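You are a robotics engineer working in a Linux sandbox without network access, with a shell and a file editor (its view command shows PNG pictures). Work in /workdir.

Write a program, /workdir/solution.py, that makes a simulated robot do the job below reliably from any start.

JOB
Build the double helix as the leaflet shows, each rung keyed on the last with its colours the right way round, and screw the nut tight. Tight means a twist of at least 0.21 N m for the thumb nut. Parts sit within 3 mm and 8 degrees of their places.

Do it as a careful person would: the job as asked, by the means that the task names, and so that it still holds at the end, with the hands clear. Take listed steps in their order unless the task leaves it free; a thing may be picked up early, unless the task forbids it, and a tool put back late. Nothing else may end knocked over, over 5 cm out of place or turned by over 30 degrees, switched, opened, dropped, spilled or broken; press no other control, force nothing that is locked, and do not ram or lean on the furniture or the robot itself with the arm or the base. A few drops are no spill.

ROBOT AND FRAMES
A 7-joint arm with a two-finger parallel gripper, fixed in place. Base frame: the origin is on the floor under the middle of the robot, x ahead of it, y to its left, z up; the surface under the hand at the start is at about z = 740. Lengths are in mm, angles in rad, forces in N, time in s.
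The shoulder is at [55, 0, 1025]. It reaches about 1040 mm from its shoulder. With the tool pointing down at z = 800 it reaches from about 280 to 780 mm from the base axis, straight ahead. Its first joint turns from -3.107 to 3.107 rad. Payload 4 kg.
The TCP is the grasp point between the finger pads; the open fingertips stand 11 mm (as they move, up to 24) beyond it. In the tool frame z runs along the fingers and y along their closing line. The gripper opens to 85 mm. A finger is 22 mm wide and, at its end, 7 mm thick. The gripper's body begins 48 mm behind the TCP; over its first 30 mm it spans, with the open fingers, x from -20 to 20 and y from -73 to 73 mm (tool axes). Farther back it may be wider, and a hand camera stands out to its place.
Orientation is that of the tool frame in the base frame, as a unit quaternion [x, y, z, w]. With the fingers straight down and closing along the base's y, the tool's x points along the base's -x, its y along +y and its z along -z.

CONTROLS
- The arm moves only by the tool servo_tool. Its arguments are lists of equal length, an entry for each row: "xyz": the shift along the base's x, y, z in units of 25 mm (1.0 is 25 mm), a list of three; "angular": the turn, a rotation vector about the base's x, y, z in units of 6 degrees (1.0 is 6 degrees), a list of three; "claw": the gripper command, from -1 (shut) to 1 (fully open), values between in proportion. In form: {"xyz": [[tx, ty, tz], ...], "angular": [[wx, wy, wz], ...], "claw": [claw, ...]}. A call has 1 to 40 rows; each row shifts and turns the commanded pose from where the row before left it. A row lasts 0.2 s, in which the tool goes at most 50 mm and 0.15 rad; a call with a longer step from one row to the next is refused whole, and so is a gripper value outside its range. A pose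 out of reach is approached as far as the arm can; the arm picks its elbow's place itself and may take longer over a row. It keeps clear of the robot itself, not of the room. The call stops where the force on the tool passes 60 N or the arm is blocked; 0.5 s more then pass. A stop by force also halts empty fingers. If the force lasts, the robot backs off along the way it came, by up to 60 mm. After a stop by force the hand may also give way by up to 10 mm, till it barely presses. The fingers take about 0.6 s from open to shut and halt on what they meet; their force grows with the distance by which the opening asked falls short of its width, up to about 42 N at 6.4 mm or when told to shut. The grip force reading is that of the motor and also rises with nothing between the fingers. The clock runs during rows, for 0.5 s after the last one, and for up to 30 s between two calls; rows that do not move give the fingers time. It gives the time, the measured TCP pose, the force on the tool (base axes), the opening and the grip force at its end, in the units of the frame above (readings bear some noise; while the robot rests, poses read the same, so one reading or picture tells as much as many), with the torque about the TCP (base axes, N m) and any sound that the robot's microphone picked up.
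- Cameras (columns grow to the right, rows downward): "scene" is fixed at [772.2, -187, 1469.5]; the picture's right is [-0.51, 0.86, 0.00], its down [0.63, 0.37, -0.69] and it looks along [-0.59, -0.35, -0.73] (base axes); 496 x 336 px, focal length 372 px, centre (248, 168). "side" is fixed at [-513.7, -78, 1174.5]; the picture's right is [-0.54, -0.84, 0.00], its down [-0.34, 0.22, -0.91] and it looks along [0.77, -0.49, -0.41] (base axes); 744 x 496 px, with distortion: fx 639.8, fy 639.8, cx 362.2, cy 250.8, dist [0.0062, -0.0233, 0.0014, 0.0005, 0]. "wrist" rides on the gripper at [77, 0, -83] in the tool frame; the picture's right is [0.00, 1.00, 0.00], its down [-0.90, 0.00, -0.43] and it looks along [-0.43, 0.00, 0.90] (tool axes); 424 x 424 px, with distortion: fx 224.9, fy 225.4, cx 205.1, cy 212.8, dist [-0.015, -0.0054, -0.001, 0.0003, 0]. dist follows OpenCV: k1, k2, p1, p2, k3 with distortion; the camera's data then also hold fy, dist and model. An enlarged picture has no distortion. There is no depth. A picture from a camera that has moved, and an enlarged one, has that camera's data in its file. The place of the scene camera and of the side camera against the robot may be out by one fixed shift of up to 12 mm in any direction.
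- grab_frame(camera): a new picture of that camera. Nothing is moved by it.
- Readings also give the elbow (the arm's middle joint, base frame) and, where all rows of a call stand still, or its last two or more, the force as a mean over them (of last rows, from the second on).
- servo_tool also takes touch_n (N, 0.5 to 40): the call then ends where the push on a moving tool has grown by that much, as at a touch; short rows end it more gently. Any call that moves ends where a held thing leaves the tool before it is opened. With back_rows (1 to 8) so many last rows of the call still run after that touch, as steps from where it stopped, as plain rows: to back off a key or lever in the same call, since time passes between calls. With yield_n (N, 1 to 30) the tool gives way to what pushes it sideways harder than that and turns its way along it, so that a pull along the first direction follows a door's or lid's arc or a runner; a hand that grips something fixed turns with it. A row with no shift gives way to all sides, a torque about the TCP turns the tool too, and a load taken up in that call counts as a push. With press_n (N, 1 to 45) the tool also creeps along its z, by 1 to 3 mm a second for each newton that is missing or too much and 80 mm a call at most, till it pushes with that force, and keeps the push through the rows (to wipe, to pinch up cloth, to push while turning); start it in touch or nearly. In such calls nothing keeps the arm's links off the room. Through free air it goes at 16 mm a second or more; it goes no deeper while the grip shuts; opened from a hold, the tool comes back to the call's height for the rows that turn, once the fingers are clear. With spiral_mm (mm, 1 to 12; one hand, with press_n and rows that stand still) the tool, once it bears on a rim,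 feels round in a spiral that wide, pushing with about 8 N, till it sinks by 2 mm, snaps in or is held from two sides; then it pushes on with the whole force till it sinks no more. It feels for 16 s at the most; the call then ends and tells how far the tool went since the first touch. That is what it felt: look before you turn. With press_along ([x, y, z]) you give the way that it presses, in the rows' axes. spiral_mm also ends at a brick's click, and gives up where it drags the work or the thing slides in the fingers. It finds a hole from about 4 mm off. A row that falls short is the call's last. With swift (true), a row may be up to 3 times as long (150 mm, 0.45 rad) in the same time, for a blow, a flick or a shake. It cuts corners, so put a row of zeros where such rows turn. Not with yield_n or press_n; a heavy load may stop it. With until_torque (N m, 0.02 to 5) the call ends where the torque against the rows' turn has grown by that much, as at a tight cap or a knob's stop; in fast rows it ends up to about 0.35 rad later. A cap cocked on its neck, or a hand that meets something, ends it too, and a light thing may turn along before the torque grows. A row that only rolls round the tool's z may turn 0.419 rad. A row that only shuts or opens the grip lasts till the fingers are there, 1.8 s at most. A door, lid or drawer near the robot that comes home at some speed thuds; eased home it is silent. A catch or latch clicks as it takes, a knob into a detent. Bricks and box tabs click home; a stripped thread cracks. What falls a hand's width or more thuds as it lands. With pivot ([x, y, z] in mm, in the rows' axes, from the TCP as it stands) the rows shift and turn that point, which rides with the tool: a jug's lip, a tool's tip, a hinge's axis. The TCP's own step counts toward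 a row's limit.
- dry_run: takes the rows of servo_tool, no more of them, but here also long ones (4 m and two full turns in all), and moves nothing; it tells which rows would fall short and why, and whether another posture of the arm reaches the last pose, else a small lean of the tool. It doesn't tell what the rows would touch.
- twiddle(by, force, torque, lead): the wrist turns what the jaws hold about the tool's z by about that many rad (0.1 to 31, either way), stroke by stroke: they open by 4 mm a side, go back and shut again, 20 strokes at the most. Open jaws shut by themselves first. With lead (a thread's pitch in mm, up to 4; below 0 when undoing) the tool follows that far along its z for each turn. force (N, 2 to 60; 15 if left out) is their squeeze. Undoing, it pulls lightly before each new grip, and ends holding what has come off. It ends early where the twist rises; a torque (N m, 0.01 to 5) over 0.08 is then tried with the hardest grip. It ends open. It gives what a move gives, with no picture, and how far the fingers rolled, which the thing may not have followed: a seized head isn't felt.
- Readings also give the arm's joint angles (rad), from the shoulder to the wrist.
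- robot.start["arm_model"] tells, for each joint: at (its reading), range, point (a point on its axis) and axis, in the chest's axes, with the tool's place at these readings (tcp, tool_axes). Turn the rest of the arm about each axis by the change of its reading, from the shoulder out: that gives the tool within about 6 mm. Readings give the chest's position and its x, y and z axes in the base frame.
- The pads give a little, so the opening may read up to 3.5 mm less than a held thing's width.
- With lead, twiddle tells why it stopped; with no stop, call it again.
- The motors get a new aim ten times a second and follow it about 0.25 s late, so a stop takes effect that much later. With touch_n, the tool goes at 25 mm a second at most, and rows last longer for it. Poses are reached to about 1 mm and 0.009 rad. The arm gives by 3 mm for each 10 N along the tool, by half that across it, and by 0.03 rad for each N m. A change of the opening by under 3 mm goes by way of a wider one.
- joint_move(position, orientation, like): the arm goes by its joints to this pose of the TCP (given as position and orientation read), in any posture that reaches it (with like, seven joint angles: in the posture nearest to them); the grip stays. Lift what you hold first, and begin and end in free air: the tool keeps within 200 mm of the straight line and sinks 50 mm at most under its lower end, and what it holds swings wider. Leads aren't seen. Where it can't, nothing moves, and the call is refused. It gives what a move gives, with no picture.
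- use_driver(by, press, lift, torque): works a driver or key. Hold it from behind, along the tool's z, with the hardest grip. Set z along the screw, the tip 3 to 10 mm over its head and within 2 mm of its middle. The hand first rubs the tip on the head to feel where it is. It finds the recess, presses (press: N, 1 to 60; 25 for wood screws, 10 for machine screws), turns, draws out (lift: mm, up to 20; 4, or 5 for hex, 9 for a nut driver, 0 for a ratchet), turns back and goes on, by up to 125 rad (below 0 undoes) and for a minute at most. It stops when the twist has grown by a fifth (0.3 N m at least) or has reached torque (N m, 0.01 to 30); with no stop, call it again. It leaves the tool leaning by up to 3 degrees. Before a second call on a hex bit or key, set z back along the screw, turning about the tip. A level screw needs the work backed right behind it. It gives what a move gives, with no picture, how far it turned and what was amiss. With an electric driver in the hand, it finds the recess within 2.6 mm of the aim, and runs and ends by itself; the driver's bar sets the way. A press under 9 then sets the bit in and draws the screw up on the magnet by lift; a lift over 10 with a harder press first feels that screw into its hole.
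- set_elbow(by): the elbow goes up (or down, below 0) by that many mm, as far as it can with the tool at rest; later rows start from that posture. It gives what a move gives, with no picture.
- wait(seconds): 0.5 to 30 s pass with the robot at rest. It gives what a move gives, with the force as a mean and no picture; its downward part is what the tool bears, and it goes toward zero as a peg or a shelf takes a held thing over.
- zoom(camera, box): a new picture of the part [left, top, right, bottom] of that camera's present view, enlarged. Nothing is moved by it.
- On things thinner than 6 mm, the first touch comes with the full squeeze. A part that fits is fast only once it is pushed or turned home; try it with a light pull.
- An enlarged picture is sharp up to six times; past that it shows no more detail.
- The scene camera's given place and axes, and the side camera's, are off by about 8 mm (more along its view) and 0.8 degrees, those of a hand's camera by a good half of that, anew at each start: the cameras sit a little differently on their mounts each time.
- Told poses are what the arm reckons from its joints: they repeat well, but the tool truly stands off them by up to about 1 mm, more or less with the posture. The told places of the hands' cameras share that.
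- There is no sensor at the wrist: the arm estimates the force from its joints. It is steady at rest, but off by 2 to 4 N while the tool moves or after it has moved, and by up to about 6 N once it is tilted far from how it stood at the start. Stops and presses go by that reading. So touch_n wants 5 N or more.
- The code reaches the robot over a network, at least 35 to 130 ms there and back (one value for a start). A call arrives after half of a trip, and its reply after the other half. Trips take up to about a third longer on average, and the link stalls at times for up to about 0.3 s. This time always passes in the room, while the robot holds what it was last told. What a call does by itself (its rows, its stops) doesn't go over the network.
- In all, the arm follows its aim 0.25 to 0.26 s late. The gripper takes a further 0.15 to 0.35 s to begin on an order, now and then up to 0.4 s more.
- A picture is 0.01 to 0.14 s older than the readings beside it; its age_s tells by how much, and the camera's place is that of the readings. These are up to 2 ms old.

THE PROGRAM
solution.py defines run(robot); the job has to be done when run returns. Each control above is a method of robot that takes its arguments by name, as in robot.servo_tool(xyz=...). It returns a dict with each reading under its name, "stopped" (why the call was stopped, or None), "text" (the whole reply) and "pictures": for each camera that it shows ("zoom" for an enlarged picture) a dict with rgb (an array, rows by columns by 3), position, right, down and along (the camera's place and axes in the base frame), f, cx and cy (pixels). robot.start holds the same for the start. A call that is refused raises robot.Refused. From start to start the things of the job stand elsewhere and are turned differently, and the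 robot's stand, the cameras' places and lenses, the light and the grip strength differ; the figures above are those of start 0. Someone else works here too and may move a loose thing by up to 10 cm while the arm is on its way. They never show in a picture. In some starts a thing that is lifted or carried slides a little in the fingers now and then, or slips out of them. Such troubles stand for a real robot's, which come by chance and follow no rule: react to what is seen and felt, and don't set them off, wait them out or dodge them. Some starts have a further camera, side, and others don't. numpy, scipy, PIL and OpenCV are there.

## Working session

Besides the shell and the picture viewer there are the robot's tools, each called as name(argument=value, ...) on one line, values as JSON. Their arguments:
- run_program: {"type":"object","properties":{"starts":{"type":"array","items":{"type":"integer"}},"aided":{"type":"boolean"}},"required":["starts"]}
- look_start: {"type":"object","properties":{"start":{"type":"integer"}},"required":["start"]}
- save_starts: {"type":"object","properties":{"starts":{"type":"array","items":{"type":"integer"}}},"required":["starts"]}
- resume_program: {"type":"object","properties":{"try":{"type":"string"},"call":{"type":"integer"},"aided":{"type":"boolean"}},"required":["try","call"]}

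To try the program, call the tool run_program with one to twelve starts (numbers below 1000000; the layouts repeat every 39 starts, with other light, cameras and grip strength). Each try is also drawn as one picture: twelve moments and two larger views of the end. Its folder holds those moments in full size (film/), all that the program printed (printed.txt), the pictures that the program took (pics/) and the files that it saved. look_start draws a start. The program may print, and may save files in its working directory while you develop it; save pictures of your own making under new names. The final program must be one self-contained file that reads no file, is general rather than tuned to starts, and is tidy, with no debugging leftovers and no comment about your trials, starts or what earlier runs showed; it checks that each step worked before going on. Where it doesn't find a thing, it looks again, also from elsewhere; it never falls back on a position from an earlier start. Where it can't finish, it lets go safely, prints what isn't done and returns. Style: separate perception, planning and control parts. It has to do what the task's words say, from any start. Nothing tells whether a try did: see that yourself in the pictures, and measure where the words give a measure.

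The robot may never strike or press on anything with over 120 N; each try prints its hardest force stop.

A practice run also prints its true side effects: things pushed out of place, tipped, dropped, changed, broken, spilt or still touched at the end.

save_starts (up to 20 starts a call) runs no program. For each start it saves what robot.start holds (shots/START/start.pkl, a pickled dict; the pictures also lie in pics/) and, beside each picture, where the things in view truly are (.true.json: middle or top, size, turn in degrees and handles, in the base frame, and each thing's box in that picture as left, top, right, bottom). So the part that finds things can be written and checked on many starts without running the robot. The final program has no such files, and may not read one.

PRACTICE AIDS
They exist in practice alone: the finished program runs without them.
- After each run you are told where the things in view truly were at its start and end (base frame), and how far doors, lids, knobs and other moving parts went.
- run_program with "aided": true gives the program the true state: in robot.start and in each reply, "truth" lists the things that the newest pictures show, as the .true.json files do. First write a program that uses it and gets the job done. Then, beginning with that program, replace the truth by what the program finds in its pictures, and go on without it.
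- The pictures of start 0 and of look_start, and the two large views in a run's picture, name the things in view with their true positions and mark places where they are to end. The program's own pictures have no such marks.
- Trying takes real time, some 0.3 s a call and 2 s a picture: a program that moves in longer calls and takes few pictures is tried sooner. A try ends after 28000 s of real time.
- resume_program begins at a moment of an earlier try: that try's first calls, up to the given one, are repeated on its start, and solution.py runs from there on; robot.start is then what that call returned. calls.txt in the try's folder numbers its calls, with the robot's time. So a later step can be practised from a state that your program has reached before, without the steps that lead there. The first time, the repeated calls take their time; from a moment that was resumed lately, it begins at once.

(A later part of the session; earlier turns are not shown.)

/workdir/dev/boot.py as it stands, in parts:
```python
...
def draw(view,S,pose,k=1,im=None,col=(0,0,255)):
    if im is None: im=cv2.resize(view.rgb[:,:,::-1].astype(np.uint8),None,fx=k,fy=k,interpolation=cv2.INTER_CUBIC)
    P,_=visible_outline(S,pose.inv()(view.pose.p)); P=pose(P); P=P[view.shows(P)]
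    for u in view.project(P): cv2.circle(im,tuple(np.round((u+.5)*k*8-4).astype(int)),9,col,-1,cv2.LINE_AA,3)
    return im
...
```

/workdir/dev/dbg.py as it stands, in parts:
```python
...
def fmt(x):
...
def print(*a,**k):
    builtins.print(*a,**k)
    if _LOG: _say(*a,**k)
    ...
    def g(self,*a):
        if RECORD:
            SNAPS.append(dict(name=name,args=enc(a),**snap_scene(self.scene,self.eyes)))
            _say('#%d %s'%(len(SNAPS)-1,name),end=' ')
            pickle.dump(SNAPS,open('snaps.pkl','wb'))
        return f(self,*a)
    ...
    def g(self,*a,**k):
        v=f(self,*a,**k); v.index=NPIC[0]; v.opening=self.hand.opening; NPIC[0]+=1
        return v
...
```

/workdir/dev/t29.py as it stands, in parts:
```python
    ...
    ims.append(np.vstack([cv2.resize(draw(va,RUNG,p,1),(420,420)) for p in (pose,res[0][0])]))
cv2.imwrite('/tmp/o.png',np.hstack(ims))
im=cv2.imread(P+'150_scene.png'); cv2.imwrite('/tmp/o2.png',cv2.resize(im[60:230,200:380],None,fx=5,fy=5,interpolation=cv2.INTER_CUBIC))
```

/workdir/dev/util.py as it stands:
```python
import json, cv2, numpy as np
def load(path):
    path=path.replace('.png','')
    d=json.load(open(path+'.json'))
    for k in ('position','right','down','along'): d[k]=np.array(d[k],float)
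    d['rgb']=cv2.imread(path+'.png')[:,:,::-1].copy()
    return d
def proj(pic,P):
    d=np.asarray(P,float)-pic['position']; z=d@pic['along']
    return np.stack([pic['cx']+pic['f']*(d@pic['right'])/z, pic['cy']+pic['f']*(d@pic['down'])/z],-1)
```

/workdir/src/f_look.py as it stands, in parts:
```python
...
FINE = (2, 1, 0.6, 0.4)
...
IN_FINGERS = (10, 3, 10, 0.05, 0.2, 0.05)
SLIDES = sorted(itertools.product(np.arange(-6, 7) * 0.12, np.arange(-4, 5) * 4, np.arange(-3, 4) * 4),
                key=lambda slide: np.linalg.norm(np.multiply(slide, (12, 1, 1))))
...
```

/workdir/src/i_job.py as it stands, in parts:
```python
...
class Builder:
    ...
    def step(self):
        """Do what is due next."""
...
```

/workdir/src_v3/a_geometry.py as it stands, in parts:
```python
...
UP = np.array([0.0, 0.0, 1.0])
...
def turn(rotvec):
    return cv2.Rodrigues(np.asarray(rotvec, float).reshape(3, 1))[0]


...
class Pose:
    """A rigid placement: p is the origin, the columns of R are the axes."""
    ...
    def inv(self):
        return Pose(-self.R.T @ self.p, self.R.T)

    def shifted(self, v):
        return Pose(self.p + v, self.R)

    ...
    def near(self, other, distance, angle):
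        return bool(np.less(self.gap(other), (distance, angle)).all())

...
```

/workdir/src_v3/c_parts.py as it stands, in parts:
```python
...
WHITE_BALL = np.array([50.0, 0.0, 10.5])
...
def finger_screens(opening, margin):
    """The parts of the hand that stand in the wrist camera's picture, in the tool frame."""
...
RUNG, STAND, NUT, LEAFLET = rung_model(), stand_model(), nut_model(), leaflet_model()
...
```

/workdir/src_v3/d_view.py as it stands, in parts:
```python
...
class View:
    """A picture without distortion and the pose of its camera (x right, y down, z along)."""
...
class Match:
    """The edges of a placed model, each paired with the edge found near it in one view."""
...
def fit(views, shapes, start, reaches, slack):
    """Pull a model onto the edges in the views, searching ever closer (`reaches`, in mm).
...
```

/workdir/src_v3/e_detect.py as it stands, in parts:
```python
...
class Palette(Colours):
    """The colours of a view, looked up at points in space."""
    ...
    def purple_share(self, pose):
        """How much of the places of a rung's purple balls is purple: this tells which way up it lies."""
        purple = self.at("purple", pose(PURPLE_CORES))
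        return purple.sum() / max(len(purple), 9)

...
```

```bash
cd /workdir && cat > dev/t33.py <<'E'
exec(open('/workdir/dev/boot.py').read())
cases=pickle.load(open('/tmp/cases.pkl','rb'))
PITCHES=sorted(np.arange(-7,8)*0.1,key=abs)
SHIFTS=sorted(itertools.product(np.arange(-4,5)*4,np.arange(-3,4)*4),key=np.linalg.norm)
def weight(view,pose,q): return Match(view,RUNG,pose,0.4).expected*(q-0.5)
for c in cases:
    if c['kind']=='nut': continue
    tool,ld=Pose(*c['tool']),Pose(*c['load'])
    va,vb=[View(load(f),Pose(*c['mount']),[(finger_screens(c['opening'],1.0),tool)]) for f in c['files']]
    p0,q0=fit([va],RUNG,tool@ld,FINE,IN_FINGERS)
    pal=Palette(vb); t1=time.time(); g=[]
    for pivot in (ld(WHITE_BALL),UP*18):
        for p in PITCHES:
            r=[tool@Pose.step((*(pivot+(x,0,z)),0,p,0))@ld.shifted(-pivot) for x,z in SHIFTS]
            g.append(max(r,key=pal.purple_share))
    res=[fit([vb],RUNG,x,(4,3)+FINE,IN_FINGERS) for x in g]
    w=[weight(vb,*r) for r in res]; k=int(np.argmax(w)); new=res[k]
    agree=[i for i,r in enumerate(res) if r[0].near(new[0],1.5,0.04)]
    other=max([w[i] for i in range(len(res)) if not res[i][0].near(new[0],3,0.08)],default=0)
    t2=time.time()
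    print('%-18s first %.2f w%3.0f | new %.2f w%3.0f (next %3.0f) %s pur %.1f %.1fs'%(c['name'],q0,weight(va,p0,q0),new[1],w[k],other,fmt(tool.inv()@new[0]),pal.purple_share(new[0]),t2-t1),agree,flush=True)
E
python dev/t33.py
```

```text
020_start3#40      first 0.58 w 10 | new 0.92 w 58 (next  18) <-19.0 0.4 40.6|-0.1 23.9 -0.1> pur 1.0 1.1s [2, 17]
020_start4#39      first 0.55 w  6 | new 0.72 w 30 (next  28) <-5.4 -0.9 57.8|2.9 36.0 1.2> pur 1.0 1.1s [6, 21]
022_start10#20     first 0.58 w 10 | new 0.90 w 59 (next  17) <-19.5 0.3 41.0|-0.1 23.6 -0.2> pur 1.0 1.1s [17]
022_start10#30     first 0.56 w  8 | new 0.91 w 60 (next  18) <-20.9 0.2 39.8|-0.1 23.5 -0.0> pur 1.0 1.1s [17]
022_start10#32     first 0.55 w  6 | new 0.75 w 23 (next  18) <5.1 -2.5 57.9|1.9 59.7 7.4> pur 0.6 1.2s [10, 12, 25, 27]
022_start11#42     first 0.58 w 10 | new 0.85 w 52 (next  21) <-20.3 0.2 40.8|-0.1 24.6 0.2> pur 1.0 1.1s [2, 17]
022_start11#52     first 0.63 w 17 | new 0.64 w 20 (next  16) <-18.4 -0.8 41.6|0.1 26.6 1.0> pur 1.0 1.2s [2, 17]
022_start12#31     first 0.58 w  9 | new 0.86 w 50 (next  10) <-20.4 0.4 40.3|-0.5 24.0 0.1> pur 1.0 1.1s [17]
022_start7#22      first 0.57 w 10 | new 0.86 w 47 (next  24) <-10.3 -0.0 51.2|-0.4 37.4 -0.1> pur 1.0 1.0s [6, 21]
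022_start7#23      first 0.20 w-42 | new 0.95 w 58 (next  10) <-26.0 -0.2 34.7|1.0 -2.6 -0.1> pur 1.0 1.1s [13, 28]
022_start7#66      first 0.62 w 15 | new 0.87 w 54 (next  19) <-19.5 0.1 40.2|-0.1 24.0 -0.2> pur 1.0 1.1s [2, 17]
022_start7#79      first 0.61 w 14 | new 0.90 w 58 (next  23) <-20.4 -0.2 40.0|0.1 23.5 -0.0> pur 1.0 1.1s [17]
022_start8#39      first 0.65 w 18 | new 0.68 w 25 (next  16) <-21.1 -0.9 37.9|1.0 20.3 0.7> pur 1.0 1.1s [0, 15]
032_start14#33     first 0.63 w 16 | new 0.92 w 60 (next  22) <-20.1 -0.1 40.4|-0.0 24.2 -0.1> pur 1.0 1.0s [17]
032_start16#67     first 0.62 w 15 | new 0.80 w 43 (next  17) <-20.0 0.2 40.3|-1.2 24.0 0.1> pur 1.0 1.0s [2, 17]
032_start16#97     first 0.59 w 11 | new 0.87 w 53 (next  18) <-20.4 0.5 40.4|-0.4 23.7 0.1> pur 1.0 1.0s [2]
032_start17#79     first 0.64 w 16 | new 0.94 w 64 (next  24) <-21.0 0.1 40.9|-0.2 24.3 -0.0> pur 1.0 1.0s [17]
032_start17#89     first 0.61 w 13 | new 0.90 w 59 (next  19) <-19.0 0.2 40.0|-0.6 24.3 -0.2> pur 1.0 1.0s [17]
032_start17#109    first 0.58 w  9 | new 0.78 w 34 (next  33) <-7.1 2.0 53.1|-3.8 43.3 -2.9> pur 1.0 1.0s [8, 23]
032_start17#111    first 0.61 w 14 | new 0.90 w 53 (next  29) <-10.7 0.3 51.3|-0.7 36.8 -0.4> pur 1.0 1.0s [6, 21]
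032_start17#112    first 0.47 w -4 | new 0.84 w 49 (next  19) <-13.3 -0.4 49.5|0.2 31.4 0.2> pur 1.0 1.0s [1, 16]
032_start18#58     first 0.65 w 18 | new 0.86 w 53 (next  20) <-19.8 0.0 40.9|-0.1 23.8 0.0> pur 1.0 1.1s [17]
032_start19#60     first 0.62 w 15 | new 0.61 w 16 (next  10) <-18.0 -0.1 42.0|-1.0 25.8 0.3> pur 1.0 1.0s [2, 17]
032_start42#37     first 0.60 w 12 | new 0.81 w 45 (next  12) <-18.8 -0.0 41.1|0.1 24.2 -0.3> pur 1.0 1.0s [2, 17]
032_start42#47     first 0.58 w 10 | new 0.84 w 50 (next  15) <-19.7 0.3 40.3|-0.2 24.3 -0.3> pur 1.0 1.0s [2]
032_start42#61     first 0.63 w 17 | new 0.75 w 38 (next  21) <-18.7 -0.1 40.2|0.6 23.2 -0.4> pur 1.0 1.0s [0, 15, 17]
033_start16#85     first 0.47 w -3 | new 0.73 w 26 (next  23) <3.6 -2.7 57.6|2.6 57.4 7.9> pur 0.6 1.0s [12]
033_start16#129    first 0.45 w -7 | new 0.83 w 47 (next  21) <-18.5 0.3 43.8|-0.4 28.3 0.2> pur 1.0 1.0s [17, 19]
033_start16#149    first 0.64 w 17 | new 0.92 w 62 (next  22) <-19.8 -0.1 41.0|0.0 24.4 0.3> pur 1.0 1.0s [2]
033_start43#189    first 0.61 w 13 | new 0.90 w 60 (next  17) <-19.3 0.2 41.6|-0.4 24.8 0.0> pur 1.0 1.0s [17]
033_start46#62     first 0.56 w  8 | new 0.88 w 55 (next  30) <-20.0 -0.0 40.2|-0.0 23.2 -0.0> pur 1.0 1.0s [17]
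033_start46#108    first 0.52 w  3 | new 0.86 w 52 (next  13) <-19.4 0.3 40.5|-0.3 23.6 -0.1> pur 1.0 1.0s [17]
033_start46#179    first 0.61 w 14 | new 0.85 w 49 (next  22) <-18.9 -0.3 41.9|0.1 24.9 0.1> pur 1.0 1.0s [2, 17]
033_start48#220    first 0.50 w -1 | new 0.92 w 59 (next  27) <-7.8 -0.0 53.0|-0.3 36.8 -0.1> pur 1.0 1.0s [6, 21]
033_start51#70     first 0.59 w 11 | new 0.70 w 30 (next  19) <-20.0 0.1 40.2|0.2 23.0 -0.0> pur 1.0 1.0s [0, 15]
033_start51#82     first 0.62 w 15 | new 0.79 w 43 (next  28) <-20.1 -0.5 40.0|0.2 23.5 0.0> pur 1.0 1.0s [0, 15, 17]
033_start51#100    first 0.60 w 13 | new 0.77 w 41 (next  23) <-19.8 -0.2 40.6|0.4 24.0 -0.2> pur 1.0 1.1s [17]
033_start51#131    first 0.36 w-16 | new 0.84 w 45 (next  25) <-11.5 -0.6 51.0|1.4 35.0 1.0> pur 1.0 1.1s [21]
033_start51#146    first 0.54 w  4 | new 0.73 w 26 (next  21) <3.4 -1.0 57.5|-0.1 56.3 4.2> pur 0.8 1.1s [12]
038_start16#112    first 0.40 w-11 | new 0.90 w 59 (next  27) <-18.2 -0.5 42.1|0.4 27.1 0.1> pur 1.0 1.1s [2, 17]
038_start42#117    first 0.55 w  6 | new 0.65 w 21 (next  21) <-18.5 -0.0 42.3|-1.0 26.4 0.2> pur 1.0 1.0s [2, 17]
038_start42#153    first 0.58 w 11 | new 0.64 w 20 (next  18) <-16.1 -1.7 45.5|-0.4 31.9 2.3> pur 0.8 1.0s [4, 19]
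038_start42#176    first 0.57 w  9 | new 0.89 w 50 (next  31) <-10.5 -0.5 49.6|0.6 38.0 0.2> pur 1.0 1.1s [6, 21]
038_start47#44     first 0.51 w  2 | new 0.93 w 66 (next  28) <-22.6 0.4 44.8|-1.6 17.8 -0.3> pur 1.0 1.1s [6, 21]
038_start47#55     first 0.62 w 15 | new 0.86 w 52 (next  18) <-19.7 -0.2 40.4|-0.4 23.9 -0.1> pur 1.0 1.0s [0, 15]
038_start47#68     first 0.54 w  4 | new 0.94 w 65 (next  21) <-21.4 0.2 41.5|-1.7 19.2 -0.5> pur 1.0 1.1s [6, 23]
038_start47#123    first 0.36 w-17 | new 0.92 w 56 (next  26) <-19.2 0.1 41.8|-0.3 27.0 -0.3> pur 1.0 1.1s [2, 17]
038_start47#183    first 0.60 w 13 | new 0.90 w 57 (next  18) <-19.5 -0.2 40.5|-0.2 23.7 -0.3> pur 1.0 1.1s [2]
038_start50#39     first 0.57 w  8 | new 0.91 w 61 (next  29) <-20.5 -0.0 40.8|-0.1 24.4 0.1> pur 1.0 1.0s [2, 17]
038_start50#124    first 0.29 w-26 | new 0.83 w 49 (next  20) <-17.7 0.1 42.4|-0.2 27.7 0.1> pur 1.0 1.0s [17]
038_start50#164    first 0.53 w  4 | new 0.81 w 22 (next  18) <7.8 1.1 58.1|-3.6 62.1 0.7> pur 1.0 1.0s [14, 29]
038_start93#67     first 0.61 w 14 | new 0.65 w 16 (next  15) <-5.2 0.6 53.4|-4.0 46.5 -0.3> pur 1.0 1.0s [10]
038_start93#104    first 0.57 w  8 | new 0.78 w 33 (next  32) <-4.4 0.1 56.3|-1.6 46.7 0.9> pur 1.0 1.0s [8, 23, 25]
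038_start93#106    first 0.34 w-19 | new 0.86 w 51 (next  27) <-13.3 0.1 52.0|-1.3 31.7 0.0> pur 1.0 1.0s [4, 19]
040_start78#20     first 0.61 w 13 | new 0.88 w 52 (next  18) <-19.7 0.0 40.8|-0.2 24.3 -0.0> pur 1.0 1.0s [2]
040_start78#86     first 0.58 w 10 | new 0.89 w 54 (next  20) <-19.5 -0.1 40.6|-0.4 24.6 -0.1> pur 1.0 1.0s [2, 17]
040_start78#133    first 0.62 w 15 | new 0.93 w 59 (next  13) <-19.8 -0.1 40.9|-0.4 24.0 -0.1> pur 1.0 1.0s [2, 17]
040_start78#147    first 0.60 w 13 | new 0.68 w 24 (next  18) <-19.1 -0.3 40.1|0.7 23.9 -0.0> pur 1.0 1.0s [0, 15]
040_start79#83     first 0.61 w 14 | new 0.89 w 59 (next  20) <-20.0 0.1 40.4|-0.1 24.1 0.0> pur 1.0 1.0s [17]
040_start81#57     first 0.53 w  4 | new 0.87 w 56 (next  14) <-18.8 -0.2 39.9|0.1 23.8 0.1> pur 1.0 1.1s [0, 15]
040_start81#75     first 0.60 w 12 | new 0.85 w 53 (next  10) <-20.5 -0.0 39.7|-0.4 23.7 0.1> pur 1.0 1.1s [0, 15, 17]
040_start81#91     first 0.35 w-17 | new 0.70 w 26 (next  23) <-15.9 -1.5 44.7|1.1 31.7 2.0> pur 0.8 1.1s [19]
040_start82#58     first 0.59 w 10 | new 0.90 w 54 (next  24) <-19.7 0.1 40.0|0.1 24.3 -0.1> pur 1.0 1.1s [17]
040_start82#91     first 0.56 w  7 | new 0.75 w 22 (next  22) <7.0 -2.0 58.0|1.4 60.6 6.5> pur 0.9 1.1s [12, 14, 29]
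040_start82#177    first 0.58 w  9 | new 0.68 w 20 (next  19) <-5.0 0.8 52.9|-4.0 46.1 -0.4> pur 1.0 1.1s [8, 23]
040_start84#100    first 0.59 w 11 | new 0.78 w 40 (next  21) <-20.2 -0.1 40.9|-0.4 24.1 -0.6> pur 1.0 1.0s [0, 2, 15, 17]
042_start23#148    first 0.55 w  6 | new 0.86 w 54 (next  12) <-19.3 0.4 41.3|-0.4 25.8 0.3> pur 1.0 1.0s [2, 17]
041_start20@112    first 0.58 w  9 | new 0.85 w 51 (next  18) <-18.5 -0.2 40.4|0.7 24.5 0.4> pur 1.0 1.0s [2]
041_start20@239    first 0.49 w -2 | new 0.63 w 17 (next  16) <-11.8 -0.9 48.8|0.3 36.5 1.2> pur 1.0 1.1s [6, 21]
041_start20@246    first 0.55 w  7 | new 0.70 w 25 (next  24) <-7.2 0.3 52.0|-1.0 42.5 0.0> pur 1.0 1.1s [8, 23]
041_start20@252    first 0.38 w-15 | new 0.83 w 47 (next  31) <-14.5 -0.7 46.6|2.0 28.8 1.0> pur 1.0 1.1s [19]
041_start20@282    first 0.66 w 21 | new 0.91 w 60 (next  22) <-19.3 -0.2 39.8|0.6 23.9 0.3> pur 1.0 1.1s [17]
041_start20@361    first 0.30 w-24 | new 0.80 w 39 (next  22) <-6.1 -0.2 56.2|-0.2 41.2 0.8> pur 1.0 1.1s [23]
041_start20@415    first 0.53 w  4 | new 0.88 w 55 (next  17) <-19.8 -0.2 40.4|0.6 23.9 0.4> pur 1.0 1.0s [0, 15]
041_start20@489    first 0.52 w  3 | new 0.79 w 43 (next  12) <-19.5 -0.3 41.1|0.4 24.5 0.3> pur 1.0 1.0s [2, 17]
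041_start22@73     first 0.34 w-19 | new 0.76 w 37 (next   7) <-12.4 -3.0 43.1|0.1 30.0 0.3> pur 1.0 1.0s [4, 19]
041_start22@473    first 0.26 w-28 | new 0.77 w 42 (next  16) <-14.7 -2.8 38.9|0.1 24.1 -0.0> pur 1.0 1.0s [2, 17]
041_start23@132    first 0.47 w -3 | new 0.93 w 52 (next  33) <-8.9 1.1 51.4|-3.0 41.9 -1.1> pur 1.0 0.9s [23]
041_start23@137    first 0.56 w  7 | new 0.75 w 26 (next  24) <-1.3 1.1 55.9|-4.2 51.9 -1.2> pur 1.0 0.9s [10]
041_start23@144    first 0.49 w -1 | new 0.81 w 38 (next  24) <-9.0 0.8 51.3|-2.8 41.7 -0.9> pur 1.0 1.0s [6]
041_start23@155    first 0.27 w-30 | new 0.97 w 55 (next  18) <-23.7 -0.7 36.3|2.4 5.6 0.4> pur 1.0 1.0s [9, 11, 26]
041_start23@274    first 0.30 w-22 | new 0.89 w 54 (next  28) <-11.6 -0.3 51.4|0.3 32.6 0.7> pur 1.0 1.0s [19]
041_start24@342    first 0.69 w 21 | new 0.91 w 53 (next  30) <-10.6 -1.9 49.1|1.6 38.6 2.8> pur 1.0 1.0s [6, 21]
041_start24@465    first 0.59 w 11 | new 0.75 w 38 (next  21) <-17.6 -2.2 44.2|1.2 27.8 2.5> pur 1.0 1.0s [2, 17]
041_start26@148    first 0.41 w-12 | new 0.58 w  4 (next   1) <1.4 -0.1 35.9|-3.9 57.2 -3.5> pur 0.0 1.0s [29]
041_start26@459    first 0.65 w 19 | new 0.83 w 48 (next  19) <-19.3 0.2 40.5|-1.0 24.3 0.2> pur 1.0 1.0s [2, 17]
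041_start28@70     first 0.20 w-36 | new 0.54 w  1 (next  -2) <0.4 -0.4 47.4|0.8 62.8 1.1> pur 0.0 1.0s [29]
```

```bash
cd /workdir && cat > dev/t33.py <<'E'
exec(open('/workdir/dev/boot.py').read())
cases=pickle.load(open('/tmp/cases.pkl','rb'))
SWINGS=sorted(np.arange(-25,26)*0.03,key=abs)
def best_supported(view,guesses,reaches):
    best=(-np.inf,None,0)
    for n,g in enumerate(guesses):
        pose,q=fit([view],RUNG,g,reaches,IN_FINGERS)
        best=max(best,(Match(view,RUNG,pose,0.4).expected*(q-0.5),pose,q),key=lambda f:f[0])
        if best[0]>45: break
    return best+(n,)
def swung(pose,tool,pivot,pitch): return Pose(pivot,turn(pitch*tool.R[:,1]))@pose.shifted(-pivot)
for c in cases:
    if c['kind']=='nut': continue
    tool,ld=Pose(*c['tool']),Pose(*c['load'])
    va,vb=[View(load(f),Pose(*c['mount']),[(finger_screens(c['opening'],1.0),tool)]) for f in c['files']]
    p0,q0=fit([va],RUNG,tool@ld,FINE,IN_FINGERS)
    pal=Palette(vb); t1=time.time()
    slid=[tool@Pose.step((x,0,z+18,0,p,0))@Pose(-UP*18)@ld for p,x,z in SLIDES]
    slid.sort(key=lambda g:-pal.purple_share(g))
    a=best_supported(vb,slid[:40],(4,3)+FINE)
    b=best_supported(vb,[swung(a[1],tool,a[1](WHITE_BALL),p) for p in SWINGS],FINE)
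    t2=time.time()
    print('%-18s first %.2f | a %.2f w%3.0f n%2d %5.1f | b %.2f w%3.0f n%2d %s pur %.1f %.1fs'%(c['name'],q0,a[2],a[0],a[3],np.degrees((tool.inv()@a[1]).tilt),b[2],b[0],b[3],fmt(tool.inv()@b[1]),pal.purple_share(b[1]),t2-t1),flush=True)
E
python dev/t33.py
```

```text
020_start3#40      first 0.58 | a 0.62 w 18 n39  14.6 | b 0.93 w 59 n10 <-19.0 0.3 40.6|-0.1 23.9 -0.1> pur 1.0 1.2s
020_start4#39      first 0.55 | a 0.91 w 56 n24  33.7 | b 0.91 w 56 n 0 <-7.1 -1.0 56.3|3.3 33.5 1.2> pur 1.0 0.7s
022_start10#20     first 0.58 | a 0.90 w 59 n 1  23.6 | b 0.90 w 59 n 0 <-19.5 0.3 41.0|-0.1 23.6 -0.2> pur 1.0 0.2s
022_start10#30     first 0.56 | a 0.91 w 60 n 1  23.5 | b 0.91 w 60 n 0 <-20.9 0.2 39.8|-0.1 23.5 -0.0> pur 1.0 0.2s
022_start10#32     first 0.55 | a 0.90 w 60 n 1  23.4 | b 0.90 w 60 n 0 <-21.2 0.0 39.8|-0.2 23.4 -0.1> pur 1.0 0.2s
022_start11#42     first 0.58 | a 0.85 w 52 n 0  24.6 | b 0.85 w 52 n 0 <-20.3 0.2 40.8|-0.1 24.6 0.2> pur 1.0 0.2s
022_start11#52     first 0.63 | a 0.85 w 53 n32  23.9 | b 0.85 w 53 n 0 <-19.9 -0.1 39.9|-0.1 23.9 0.0> pur 1.0 0.9s
022_start12#31     first 0.58 | a 0.86 w 50 n 6  24.0 | b 0.87 w 51 n 0 <-20.4 0.4 40.3|-0.5 24.0 0.1> pur 1.0 0.3s
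022_start7#22      first 0.57 | a 0.86 w 47 n15  37.4 | b 0.85 w 46 n 0 <-10.3 -0.0 51.2|-0.5 37.4 -0.1> pur 1.0 0.5s
022_start7#23      first 0.20 | a 0.95 w 58 n 7   2.8 | b 0.95 w 59 n 0 <-26.0 -0.2 34.7|1.1 -2.6 -0.1> pur 1.0 0.4s
022_start7#66      first 0.62 | a 0.87 w 53 n 1  24.0 | b 0.87 w 53 n 0 <-19.5 0.1 40.2|-0.1 24.0 -0.2> pur 1.0 0.2s
022_start7#79      first 0.61 | a 0.90 w 58 n 7  23.5 | b 0.90 w 58 n 0 <-20.4 -0.2 40.0|0.1 23.5 -0.0> pur 1.0 0.4s
022_start8#39      first 0.65 | a 0.69 w 26 n39  20.3 | b 0.68 w 25 n50 <-21.1 -0.9 37.9|1.0 20.3 0.7> pur 1.0 1.8s
032_start14#33     first 0.63 | a 0.92 w 60 n 1  24.2 | b 0.92 w 60 n 0 <-20.1 -0.1 40.4|-0.0 24.2 -0.1> pur 1.0 0.2s
032_start16#67     first 0.62 | a 0.80 w 43 n39  24.0 | b 0.80 w 43 n50 <-20.0 0.2 40.3|-1.2 24.0 0.1> pur 1.0 1.8s
032_start16#97     first 0.59 | a 0.88 w 54 n 7  23.7 | b 0.88 w 54 n 0 <-20.5 0.5 40.4|-0.4 23.7 0.1> pur 1.0 0.4s
032_start17#79     first 0.64 | a 0.94 w 64 n 1  24.3 | b 0.94 w 64 n 0 <-21.0 0.1 40.9|-0.2 24.3 -0.0> pur 1.0 0.2s
032_start17#89     first 0.61 | a 0.90 w 59 n 8  24.3 | b 0.90 w 59 n 0 <-19.0 0.2 40.0|-0.6 24.3 -0.2> pur 1.0 0.4s
032_start17#109    first 0.58 | a 0.83 w 38 n39  43.4 | b 0.80 w 36 n50 <-7.2 0.8 53.3|-2.2 43.3 -1.1> pur 1.0 1.9s
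032_start17#111    first 0.61 | a 0.86 w 49 n20  36.9 | b 0.90 w 53 n 0 <-10.7 0.3 51.3|-0.7 36.8 -0.4> pur 1.0 0.7s
032_start17#112    first 0.47 | a 0.84 w 49 n 0  31.4 | b 0.83 w 48 n 0 <-13.3 -0.4 49.5|0.2 31.4 0.2> pur 1.0 0.2s
032_start18#58     first 0.65 | a 0.86 w 53 n 1  23.8 | b 0.86 w 53 n 0 <-19.8 0.0 40.9|-0.1 23.8 0.0> pur 1.0 0.2s
032_start19#60     first 0.62 | a 0.89 w 56 n 3  23.1 | b 0.89 w 56 n 0 <-19.7 0.1 40.3|-0.7 23.1 -0.0> pur 1.0 0.3s
032_start42#37     first 0.60 | a 0.81 w 45 n 5  24.2 | b 0.81 w 45 n 0 <-18.8 -0.0 41.1|0.1 24.2 -0.3> pur 1.0 0.3s
032_start42#47     first 0.58 | a 0.84 w 50 n 6  24.3 | b 0.84 w 50 n 0 <-19.7 0.3 40.3|-0.3 24.3 -0.3> pur 1.0 0.4s
032_start42#61     first 0.63 | a 0.75 w 38 n39  23.2 | b 0.76 w 39 n50 <-18.7 -0.1 40.2|0.6 23.2 -0.4> pur 1.0 1.9s
033_start16#85     first 0.47 | a 0.85 w 49 n 2  29.4 | b 0.85 w 49 n 0 <-17.1 0.1 43.8|-0.2 29.4 0.2> pur 1.0 0.3s
033_start16#129    first 0.45 | a 0.83 w 47 n 0  28.3 | b 0.83 w 47 n 0 <-18.5 0.3 43.8|-0.4 28.3 0.2> pur 1.0 0.2s
033_start16#149    first 0.64 | a 0.92 w 62 n 3  24.4 | b 0.92 w 62 n 0 <-19.8 -0.1 41.0|0.0 24.4 0.3> pur 1.0 0.3s
033_start43#189    first 0.61 | a 0.90 w 60 n36  24.8 | b 0.90 w 60 n 0 <-19.3 0.2 41.7|-0.4 24.8 0.0> pur 1.0 1.1s
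033_start46#62     first 0.56 | a 0.88 w 55 n 1  23.2 | b 0.88 w 55 n 0 <-20.0 -0.0 40.2|-0.0 23.2 -0.0> pur 1.0 0.2s
033_start46#108    first 0.52 | a 0.85 w 51 n 5  23.6 | b 0.86 w 52 n 0 <-19.4 0.3 40.5|-0.3 23.6 -0.1> pur 1.0 0.3s
033_start46#179    first 0.61 | a 0.85 w 49 n 1  24.9 | b 0.85 w 49 n 0 <-18.9 -0.3 41.9|0.1 24.9 0.1> pur 1.0 0.2s
033_start48#220    first 0.50 | a 0.92 w 59 n25  36.8 | b 0.92 w 59 n 0 <-7.8 -0.0 53.0|-0.3 36.8 -0.1> pur 1.0 0.7s
033_start51#70     first 0.59 | a 0.73 w 34 n39  23.0 | b 0.73 w 34 n50 <-20.0 0.1 40.2|0.2 23.0 -0.0> pur 1.0 1.8s
033_start51#82     first 0.62 | a 0.80 w 44 n39  23.5 | b 0.79 w 42 n50 <-20.1 -0.5 40.1|0.2 23.5 0.0> pur 1.0 1.9s
033_start51#100    first 0.60 | a 0.77 w 41 n39  24.0 | b 0.76 w 40 n50 <-19.8 -0.2 40.6|0.4 24.0 -0.2> pur 1.0 1.8s
033_start51#131    first 0.36 | a 0.84 w 45 n15  35.0 | b 0.85 w 46 n 0 <-11.5 -0.6 51.0|1.4 35.0 1.0> pur 1.0 0.5s
033_start51#146    first 0.54 | a 0.81 w 46 n 0  27.7 | b 0.81 w 46 n 0 <-17.3 0.2 43.1|0.1 27.7 0.2> pur 1.0 0.2s
038_start16#112    first 0.40 | a 0.90 w 59 n 3  27.1 | b 0.90 w 59 n 0 <-18.2 -0.5 42.1|0.5 27.1 0.1> pur 1.0 0.3s
038_start42#117    first 0.55 | a 0.84 w 49 n 5  23.7 | b 0.84 w 49 n 0 <-20.1 0.1 40.4|-0.6 23.6 -0.2> pur 1.0 0.3s
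038_start42#153    first 0.58 | a 0.90 w 59 n 4  23.7 | b 0.90 w 58 n 0 <-20.8 -0.1 40.0|-0.4 23.7 -0.2> pur 1.0 0.3s
038_start42#176    first 0.57 | a 0.77 w 31 n39  48.0 | b 0.89 w 50 n11 <-10.5 -0.5 49.6|0.6 38.0 0.2> pur 1.0 1.2s
038_start47#44     first 0.51 | a 0.93 w 66 n15  17.9 | b 0.93 w 65 n 0 <-22.6 0.4 44.8|-1.6 17.8 -0.3> pur 1.0 0.6s
038_start47#55     first 0.62 | a 0.86 w 52 n 4  23.9 | b 0.86 w 52 n 0 <-19.7 -0.3 40.3|-0.4 23.9 -0.1> pur 1.0 0.3s
038_start47#68     first 0.54 | a 0.94 w 65 n10  19.3 | b 0.94 w 65 n 0 <-21.4 0.2 41.5|-1.7 19.2 -0.5> pur 1.0 0.5s
038_start47#123    first 0.36 | a 0.92 w 56 n 0  27.0 | b 0.92 w 56 n 0 <-19.2 0.1 41.8|-0.3 27.0 -0.3> pur 1.0 0.2s
038_start47#183    first 0.60 | a 0.62 w 18 n39  19.7 | b 0.90 w 57 n 4 <-19.5 -0.2 40.5|-0.2 23.7 -0.3> pur 1.0 1.2s
038_start50#39     first 0.57 | a 0.91 w 61 n18  24.4 | b 0.91 w 61 n 0 <-20.5 -0.0 40.8|-0.2 24.4 0.1> pur 1.0 0.6s
038_start50#124    first 0.29 | a 0.83 w 49 n 0  27.7 | b 0.83 w 49 n 0 <-17.7 0.1 42.4|-0.2 27.7 0.1> pur 1.0 0.2s
038_start50#164    first 0.53 | a 0.86 w 54 n 4  24.2 | b 0.86 w 54 n 0 <-20.1 0.5 40.4|-0.3 24.2 0.2> pur 1.0 0.3s
038_start93#67     first 0.61 | a 0.65 w 17 n39  46.5 | b 0.88 w 51 n23 <-20.5 -0.1 41.1|-0.5 24.1 -0.2> pur 1.0 1.4s
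038_start93#104    first 0.57 | a 0.79 w 32 n39  53.2 | b 0.79 w 32 n50 <1.0 0.6 58.5|-2.5 53.2 0.1> pur 1.0 1.8s
038_start93#106    first 0.34 | a 0.86 w 51 n14  31.7 | b 0.86 w 51 n 0 <-13.3 0.1 52.0|-1.3 31.7 0.0> pur 1.0 0.5s
040_start78#20     first 0.61 | a 0.88 w 52 n 3  24.3 | b 0.88 w 52 n 0 <-19.7 0.0 40.8|-0.2 24.3 -0.0> pur 1.0 0.3s
040_start78#86     first 0.58 | a 0.89 w 54 n 1  24.6 | b 0.89 w 54 n 0 <-19.5 -0.1 40.6|-0.4 24.6 -0.1> pur 1.0 0.2s
040_start78#133    first 0.62 | a 0.93 w 59 n 1  24.0 | b 0.93 w 59 n 0 <-19.8 -0.1 40.9|-0.4 24.0 -0.1> pur 1.0 0.2s
040_start78#147    first 0.60 | a 0.68 w 24 n39  23.9 | b 0.68 w 24 n50 <-19.1 -0.3 40.1|0.7 23.9 -0.0> pur 1.0 1.8s
040_start79#83     first 0.61 | a 0.89 w 59 n 1  24.1 | b 0.89 w 59 n 0 <-20.0 0.1 40.4|-0.2 24.1 0.0> pur 1.0 0.2s
040_start81#57     first 0.53 | a 0.87 w 56 n 0  23.8 | b 0.88 w 57 n 0 <-18.7 -0.2 39.9|0.1 23.8 0.1> pur 1.0 0.2s
040_start81#75     first 0.60 | a 0.85 w 53 n 0  23.7 | b 0.85 w 53 n 0 <-20.5 -0.0 39.7|-0.4 23.7 0.1> pur 1.0 0.2s
040_start81#91     first 0.35 | a 0.83 w 46 n16  29.3 | b 0.85 w 49 n 0 <-17.4 0.1 43.2|-0.2 29.3 -0.1> pur 1.0 0.6s
040_start82#58     first 0.59 | a 0.90 w 54 n 1  24.3 | b 0.90 w 54 n 0 <-19.7 0.1 40.0|0.1 24.3 -0.1> pur 1.0 0.2s
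040_start82#91     first 0.56 | a 0.79 w 42 n39  23.8 | b 0.82 w 46 n 1 <-20.1 -0.0 40.5|-0.1 23.8 0.1> pur 1.0 1.1s
040_start82#177    first 0.58 | a 0.82 w 45 n39  24.2 | b 0.81 w 44 n50 <-19.9 -0.3 40.9|0.1 24.1 0.1> pur 1.0 1.7s
040_start84#100    first 0.59 | a 0.78 w 40 n39  24.1 | b 0.78 w 40 n50 <-20.2 -0.1 40.9|-0.4 24.1 -0.6> pur 1.0 1.7s
042_start23#148    first 0.55 | a 0.85 w 54 n 3  25.8 | b 0.85 w 54 n 0 <-19.3 0.4 41.3|-0.4 25.8 0.3> pur 1.0 0.3s
041_start20@112    first 0.58 | a 0.84 w 50 n31  24.5 | b 0.85 w 51 n 0 <-18.5 -0.2 40.4|0.7 24.5 0.4> pur 1.0 0.9s
041_start20@239    first 0.49 | a 0.85 w 43 n39  41.4 | b 0.85 w 43 n50 <-8.5 0.7 51.5|-2.2 41.3 -0.7> pur 1.0 1.7s
041_start20@246    first 0.55 | a 0.87 w 47 n18  40.1 | b 0.83 w 43 n50 <-9.0 0.5 51.0|-1.0 40.1 -0.4> pur 1.0 1.3s
041_start20@252    first 0.38 | a 0.83 w 47 n 5  28.9 | b 0.83 w 48 n 0 <-14.5 -0.7 46.6|2.0 28.8 1.0> pur 1.0 0.3s
041_start20@282    first 0.66 | a 0.91 w 60 n 1  23.9 | b 0.91 w 60 n 0 <-19.3 -0.2 39.8|0.6 23.9 0.3> pur 1.0 0.2s
041_start20@361    first 0.30 | a 0.80 w 39 n39  41.2 | b 0.80 w 39 n50 <-6.1 -0.2 56.2|-0.2 41.2 0.8> pur 1.0 1.8s
041_start20@415    first 0.53 | a 0.88 w 55 n 0  23.9 | b 0.88 w 55 n 0 <-19.8 -0.2 40.4|0.6 23.9 0.4> pur 1.0 0.2s
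041_start20@489    first 0.52 | a 0.79 w 43 n39  24.5 | b 0.79 w 43 n50 <-19.4 -0.3 41.0|0.5 24.5 0.3> pur 1.0 1.8s
041_start22@73     first 0.34 | a 0.73 w 34 n39  30.2 | b 0.73 w 33 n50 <-12.6 -3.0 43.4|0.0 29.9 0.3> pur 1.0 1.9s
041_start22@473    first 0.26 | a 0.60 w 16 n39  22.2 | b 0.78 w 44 n50 <-14.7 -2.8 38.9|0.0 24.1 -0.0> pur 1.0 1.9s
041_start23@132    first 0.47 | a 0.93 w 52 n15  42.0 | b 0.93 w 52 n 0 <-8.9 1.1 51.4|-3.1 41.9 -1.1> pur 1.0 0.5s
041_start23@137    first 0.56 | a 0.89 w 48 n16  42.0 | b 0.89 w 48 n 0 <-9.2 1.1 51.7|-3.2 41.9 -1.2> pur 1.0 0.6s
041_start23@144    first 0.49 | a 0.90 w 48 n17  41.9 | b 0.90 w 48 n 0 <-9.0 0.7 51.5|-2.6 41.8 -0.8> pur 1.0 0.6s
041_start23@155    first 0.27 | a 0.97 w 55 n 5   6.1 | b 0.97 w 55 n 0 <-23.7 -0.7 36.3|2.5 5.6 0.4> pur 1.0 0.3s
041_start23@274    first 0.30 | a 0.89 w 54 n16  32.6 | b 0.89 w 54 n 0 <-11.6 -0.3 51.4|0.3 32.6 0.7> pur 1.0 0.6s
041_start24@342    first 0.69 | a 0.78 w 32 n39  49.7 | b 0.91 w 53 n11 <-10.6 -1.8 49.1|1.6 38.6 2.8> pur 1.0 1.2s
041_start24@465    first 0.59 | a 0.76 w 40 n39  27.8 | b 0.76 w 40 n50 <-17.6 -2.3 44.2|1.3 27.8 2.5> pur 1.0 1.9s
041_start26@148    first 0.41 | a 0.47 w -5 n39  22.1 | b 0.46 w -4 n50 <-17.9 -0.5 24.8|5.2 -15.1 -1.5> pur 0.3 2.1s
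041_start26@459    first 0.65 | a 0.83 w 48 n 4  24.4 | b 0.83 w 48 n 0 <-19.3 0.2 40.5|-1.0 24.3 0.2> pur 1.0 0.3s
041_start28@70     first 0.20 | a 0.37 w -9 n39  44.5 | b 0.64 w  5 n50 <-12.1 1.4 65.4|-0.2 57.4 -0.4> pur 0.0 1.9s
```

```bash
cd /workdir && cat > dev/t34.py <<'E'
src=open('/workdir/dev/t33.py').read().replace("if c['kind']=='nut': continue","if c['name'] not in ('032_start17#109','038_start93#104','041_start26@148','022_start8#39','040_start78#147','032_start13#144'): continue")
ims=[]
exec(src+"    ims.append(np.vstack([cv2.resize(draw(va,RUNG,b[1],1),(420,420)),cv2.resize(draw(vb,RUNG,b[1],1),(420,420))]))\n")
cv2.imwrite('/tmp/o.png',np.hstack(ims[:1]+ims[2:]))
E
python dev/t34.py
```

```text
022_start8#39      first 0.65 | a 0.69 w 26 n39  20.3 | b 0.68 w 25 n50 <-21.1 -0.9 37.9|1.0 20.3 0.7> pur 1.0 2.0s
032_start13#144    first 0.30 | a 0.31 w-35 n39   6.4 | b 0.31 w-36 n50 <-0.1 -0.0 26.3|-3.0 5.5 -44.5> pur 0.0 2.3s
032_start17#109    first 0.58 | a 0.83 w 38 n39  43.4 | b 0.80 w 36 n50 <-7.2 0.8 53.3|-2.2 43.3 -1.1> pur 1.0 1.9s
038_start93#104    first 0.57 | a 0.79 w 32 n39  53.2 | b 0.79 w 32 n50 <1.0 0.6 58.5|-2.5 53.2 0.1> pur 1.0 1.9s
040_start78#147    first 0.60 | a 0.68 w 24 n39  23.9 | b 0.68 w 24 n50 <-19.1 -0.3 40.1|0.7 23.9 -0.0> pur 1.0 2.0s
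041_start26@148    first 0.41 | a 0.47 w -5 n39  22.1 | b 0.46 w -4 n50 <-17.9 -0.5 24.8|5.2 -15.1 -1.5> pur 0.3 2.1s
```

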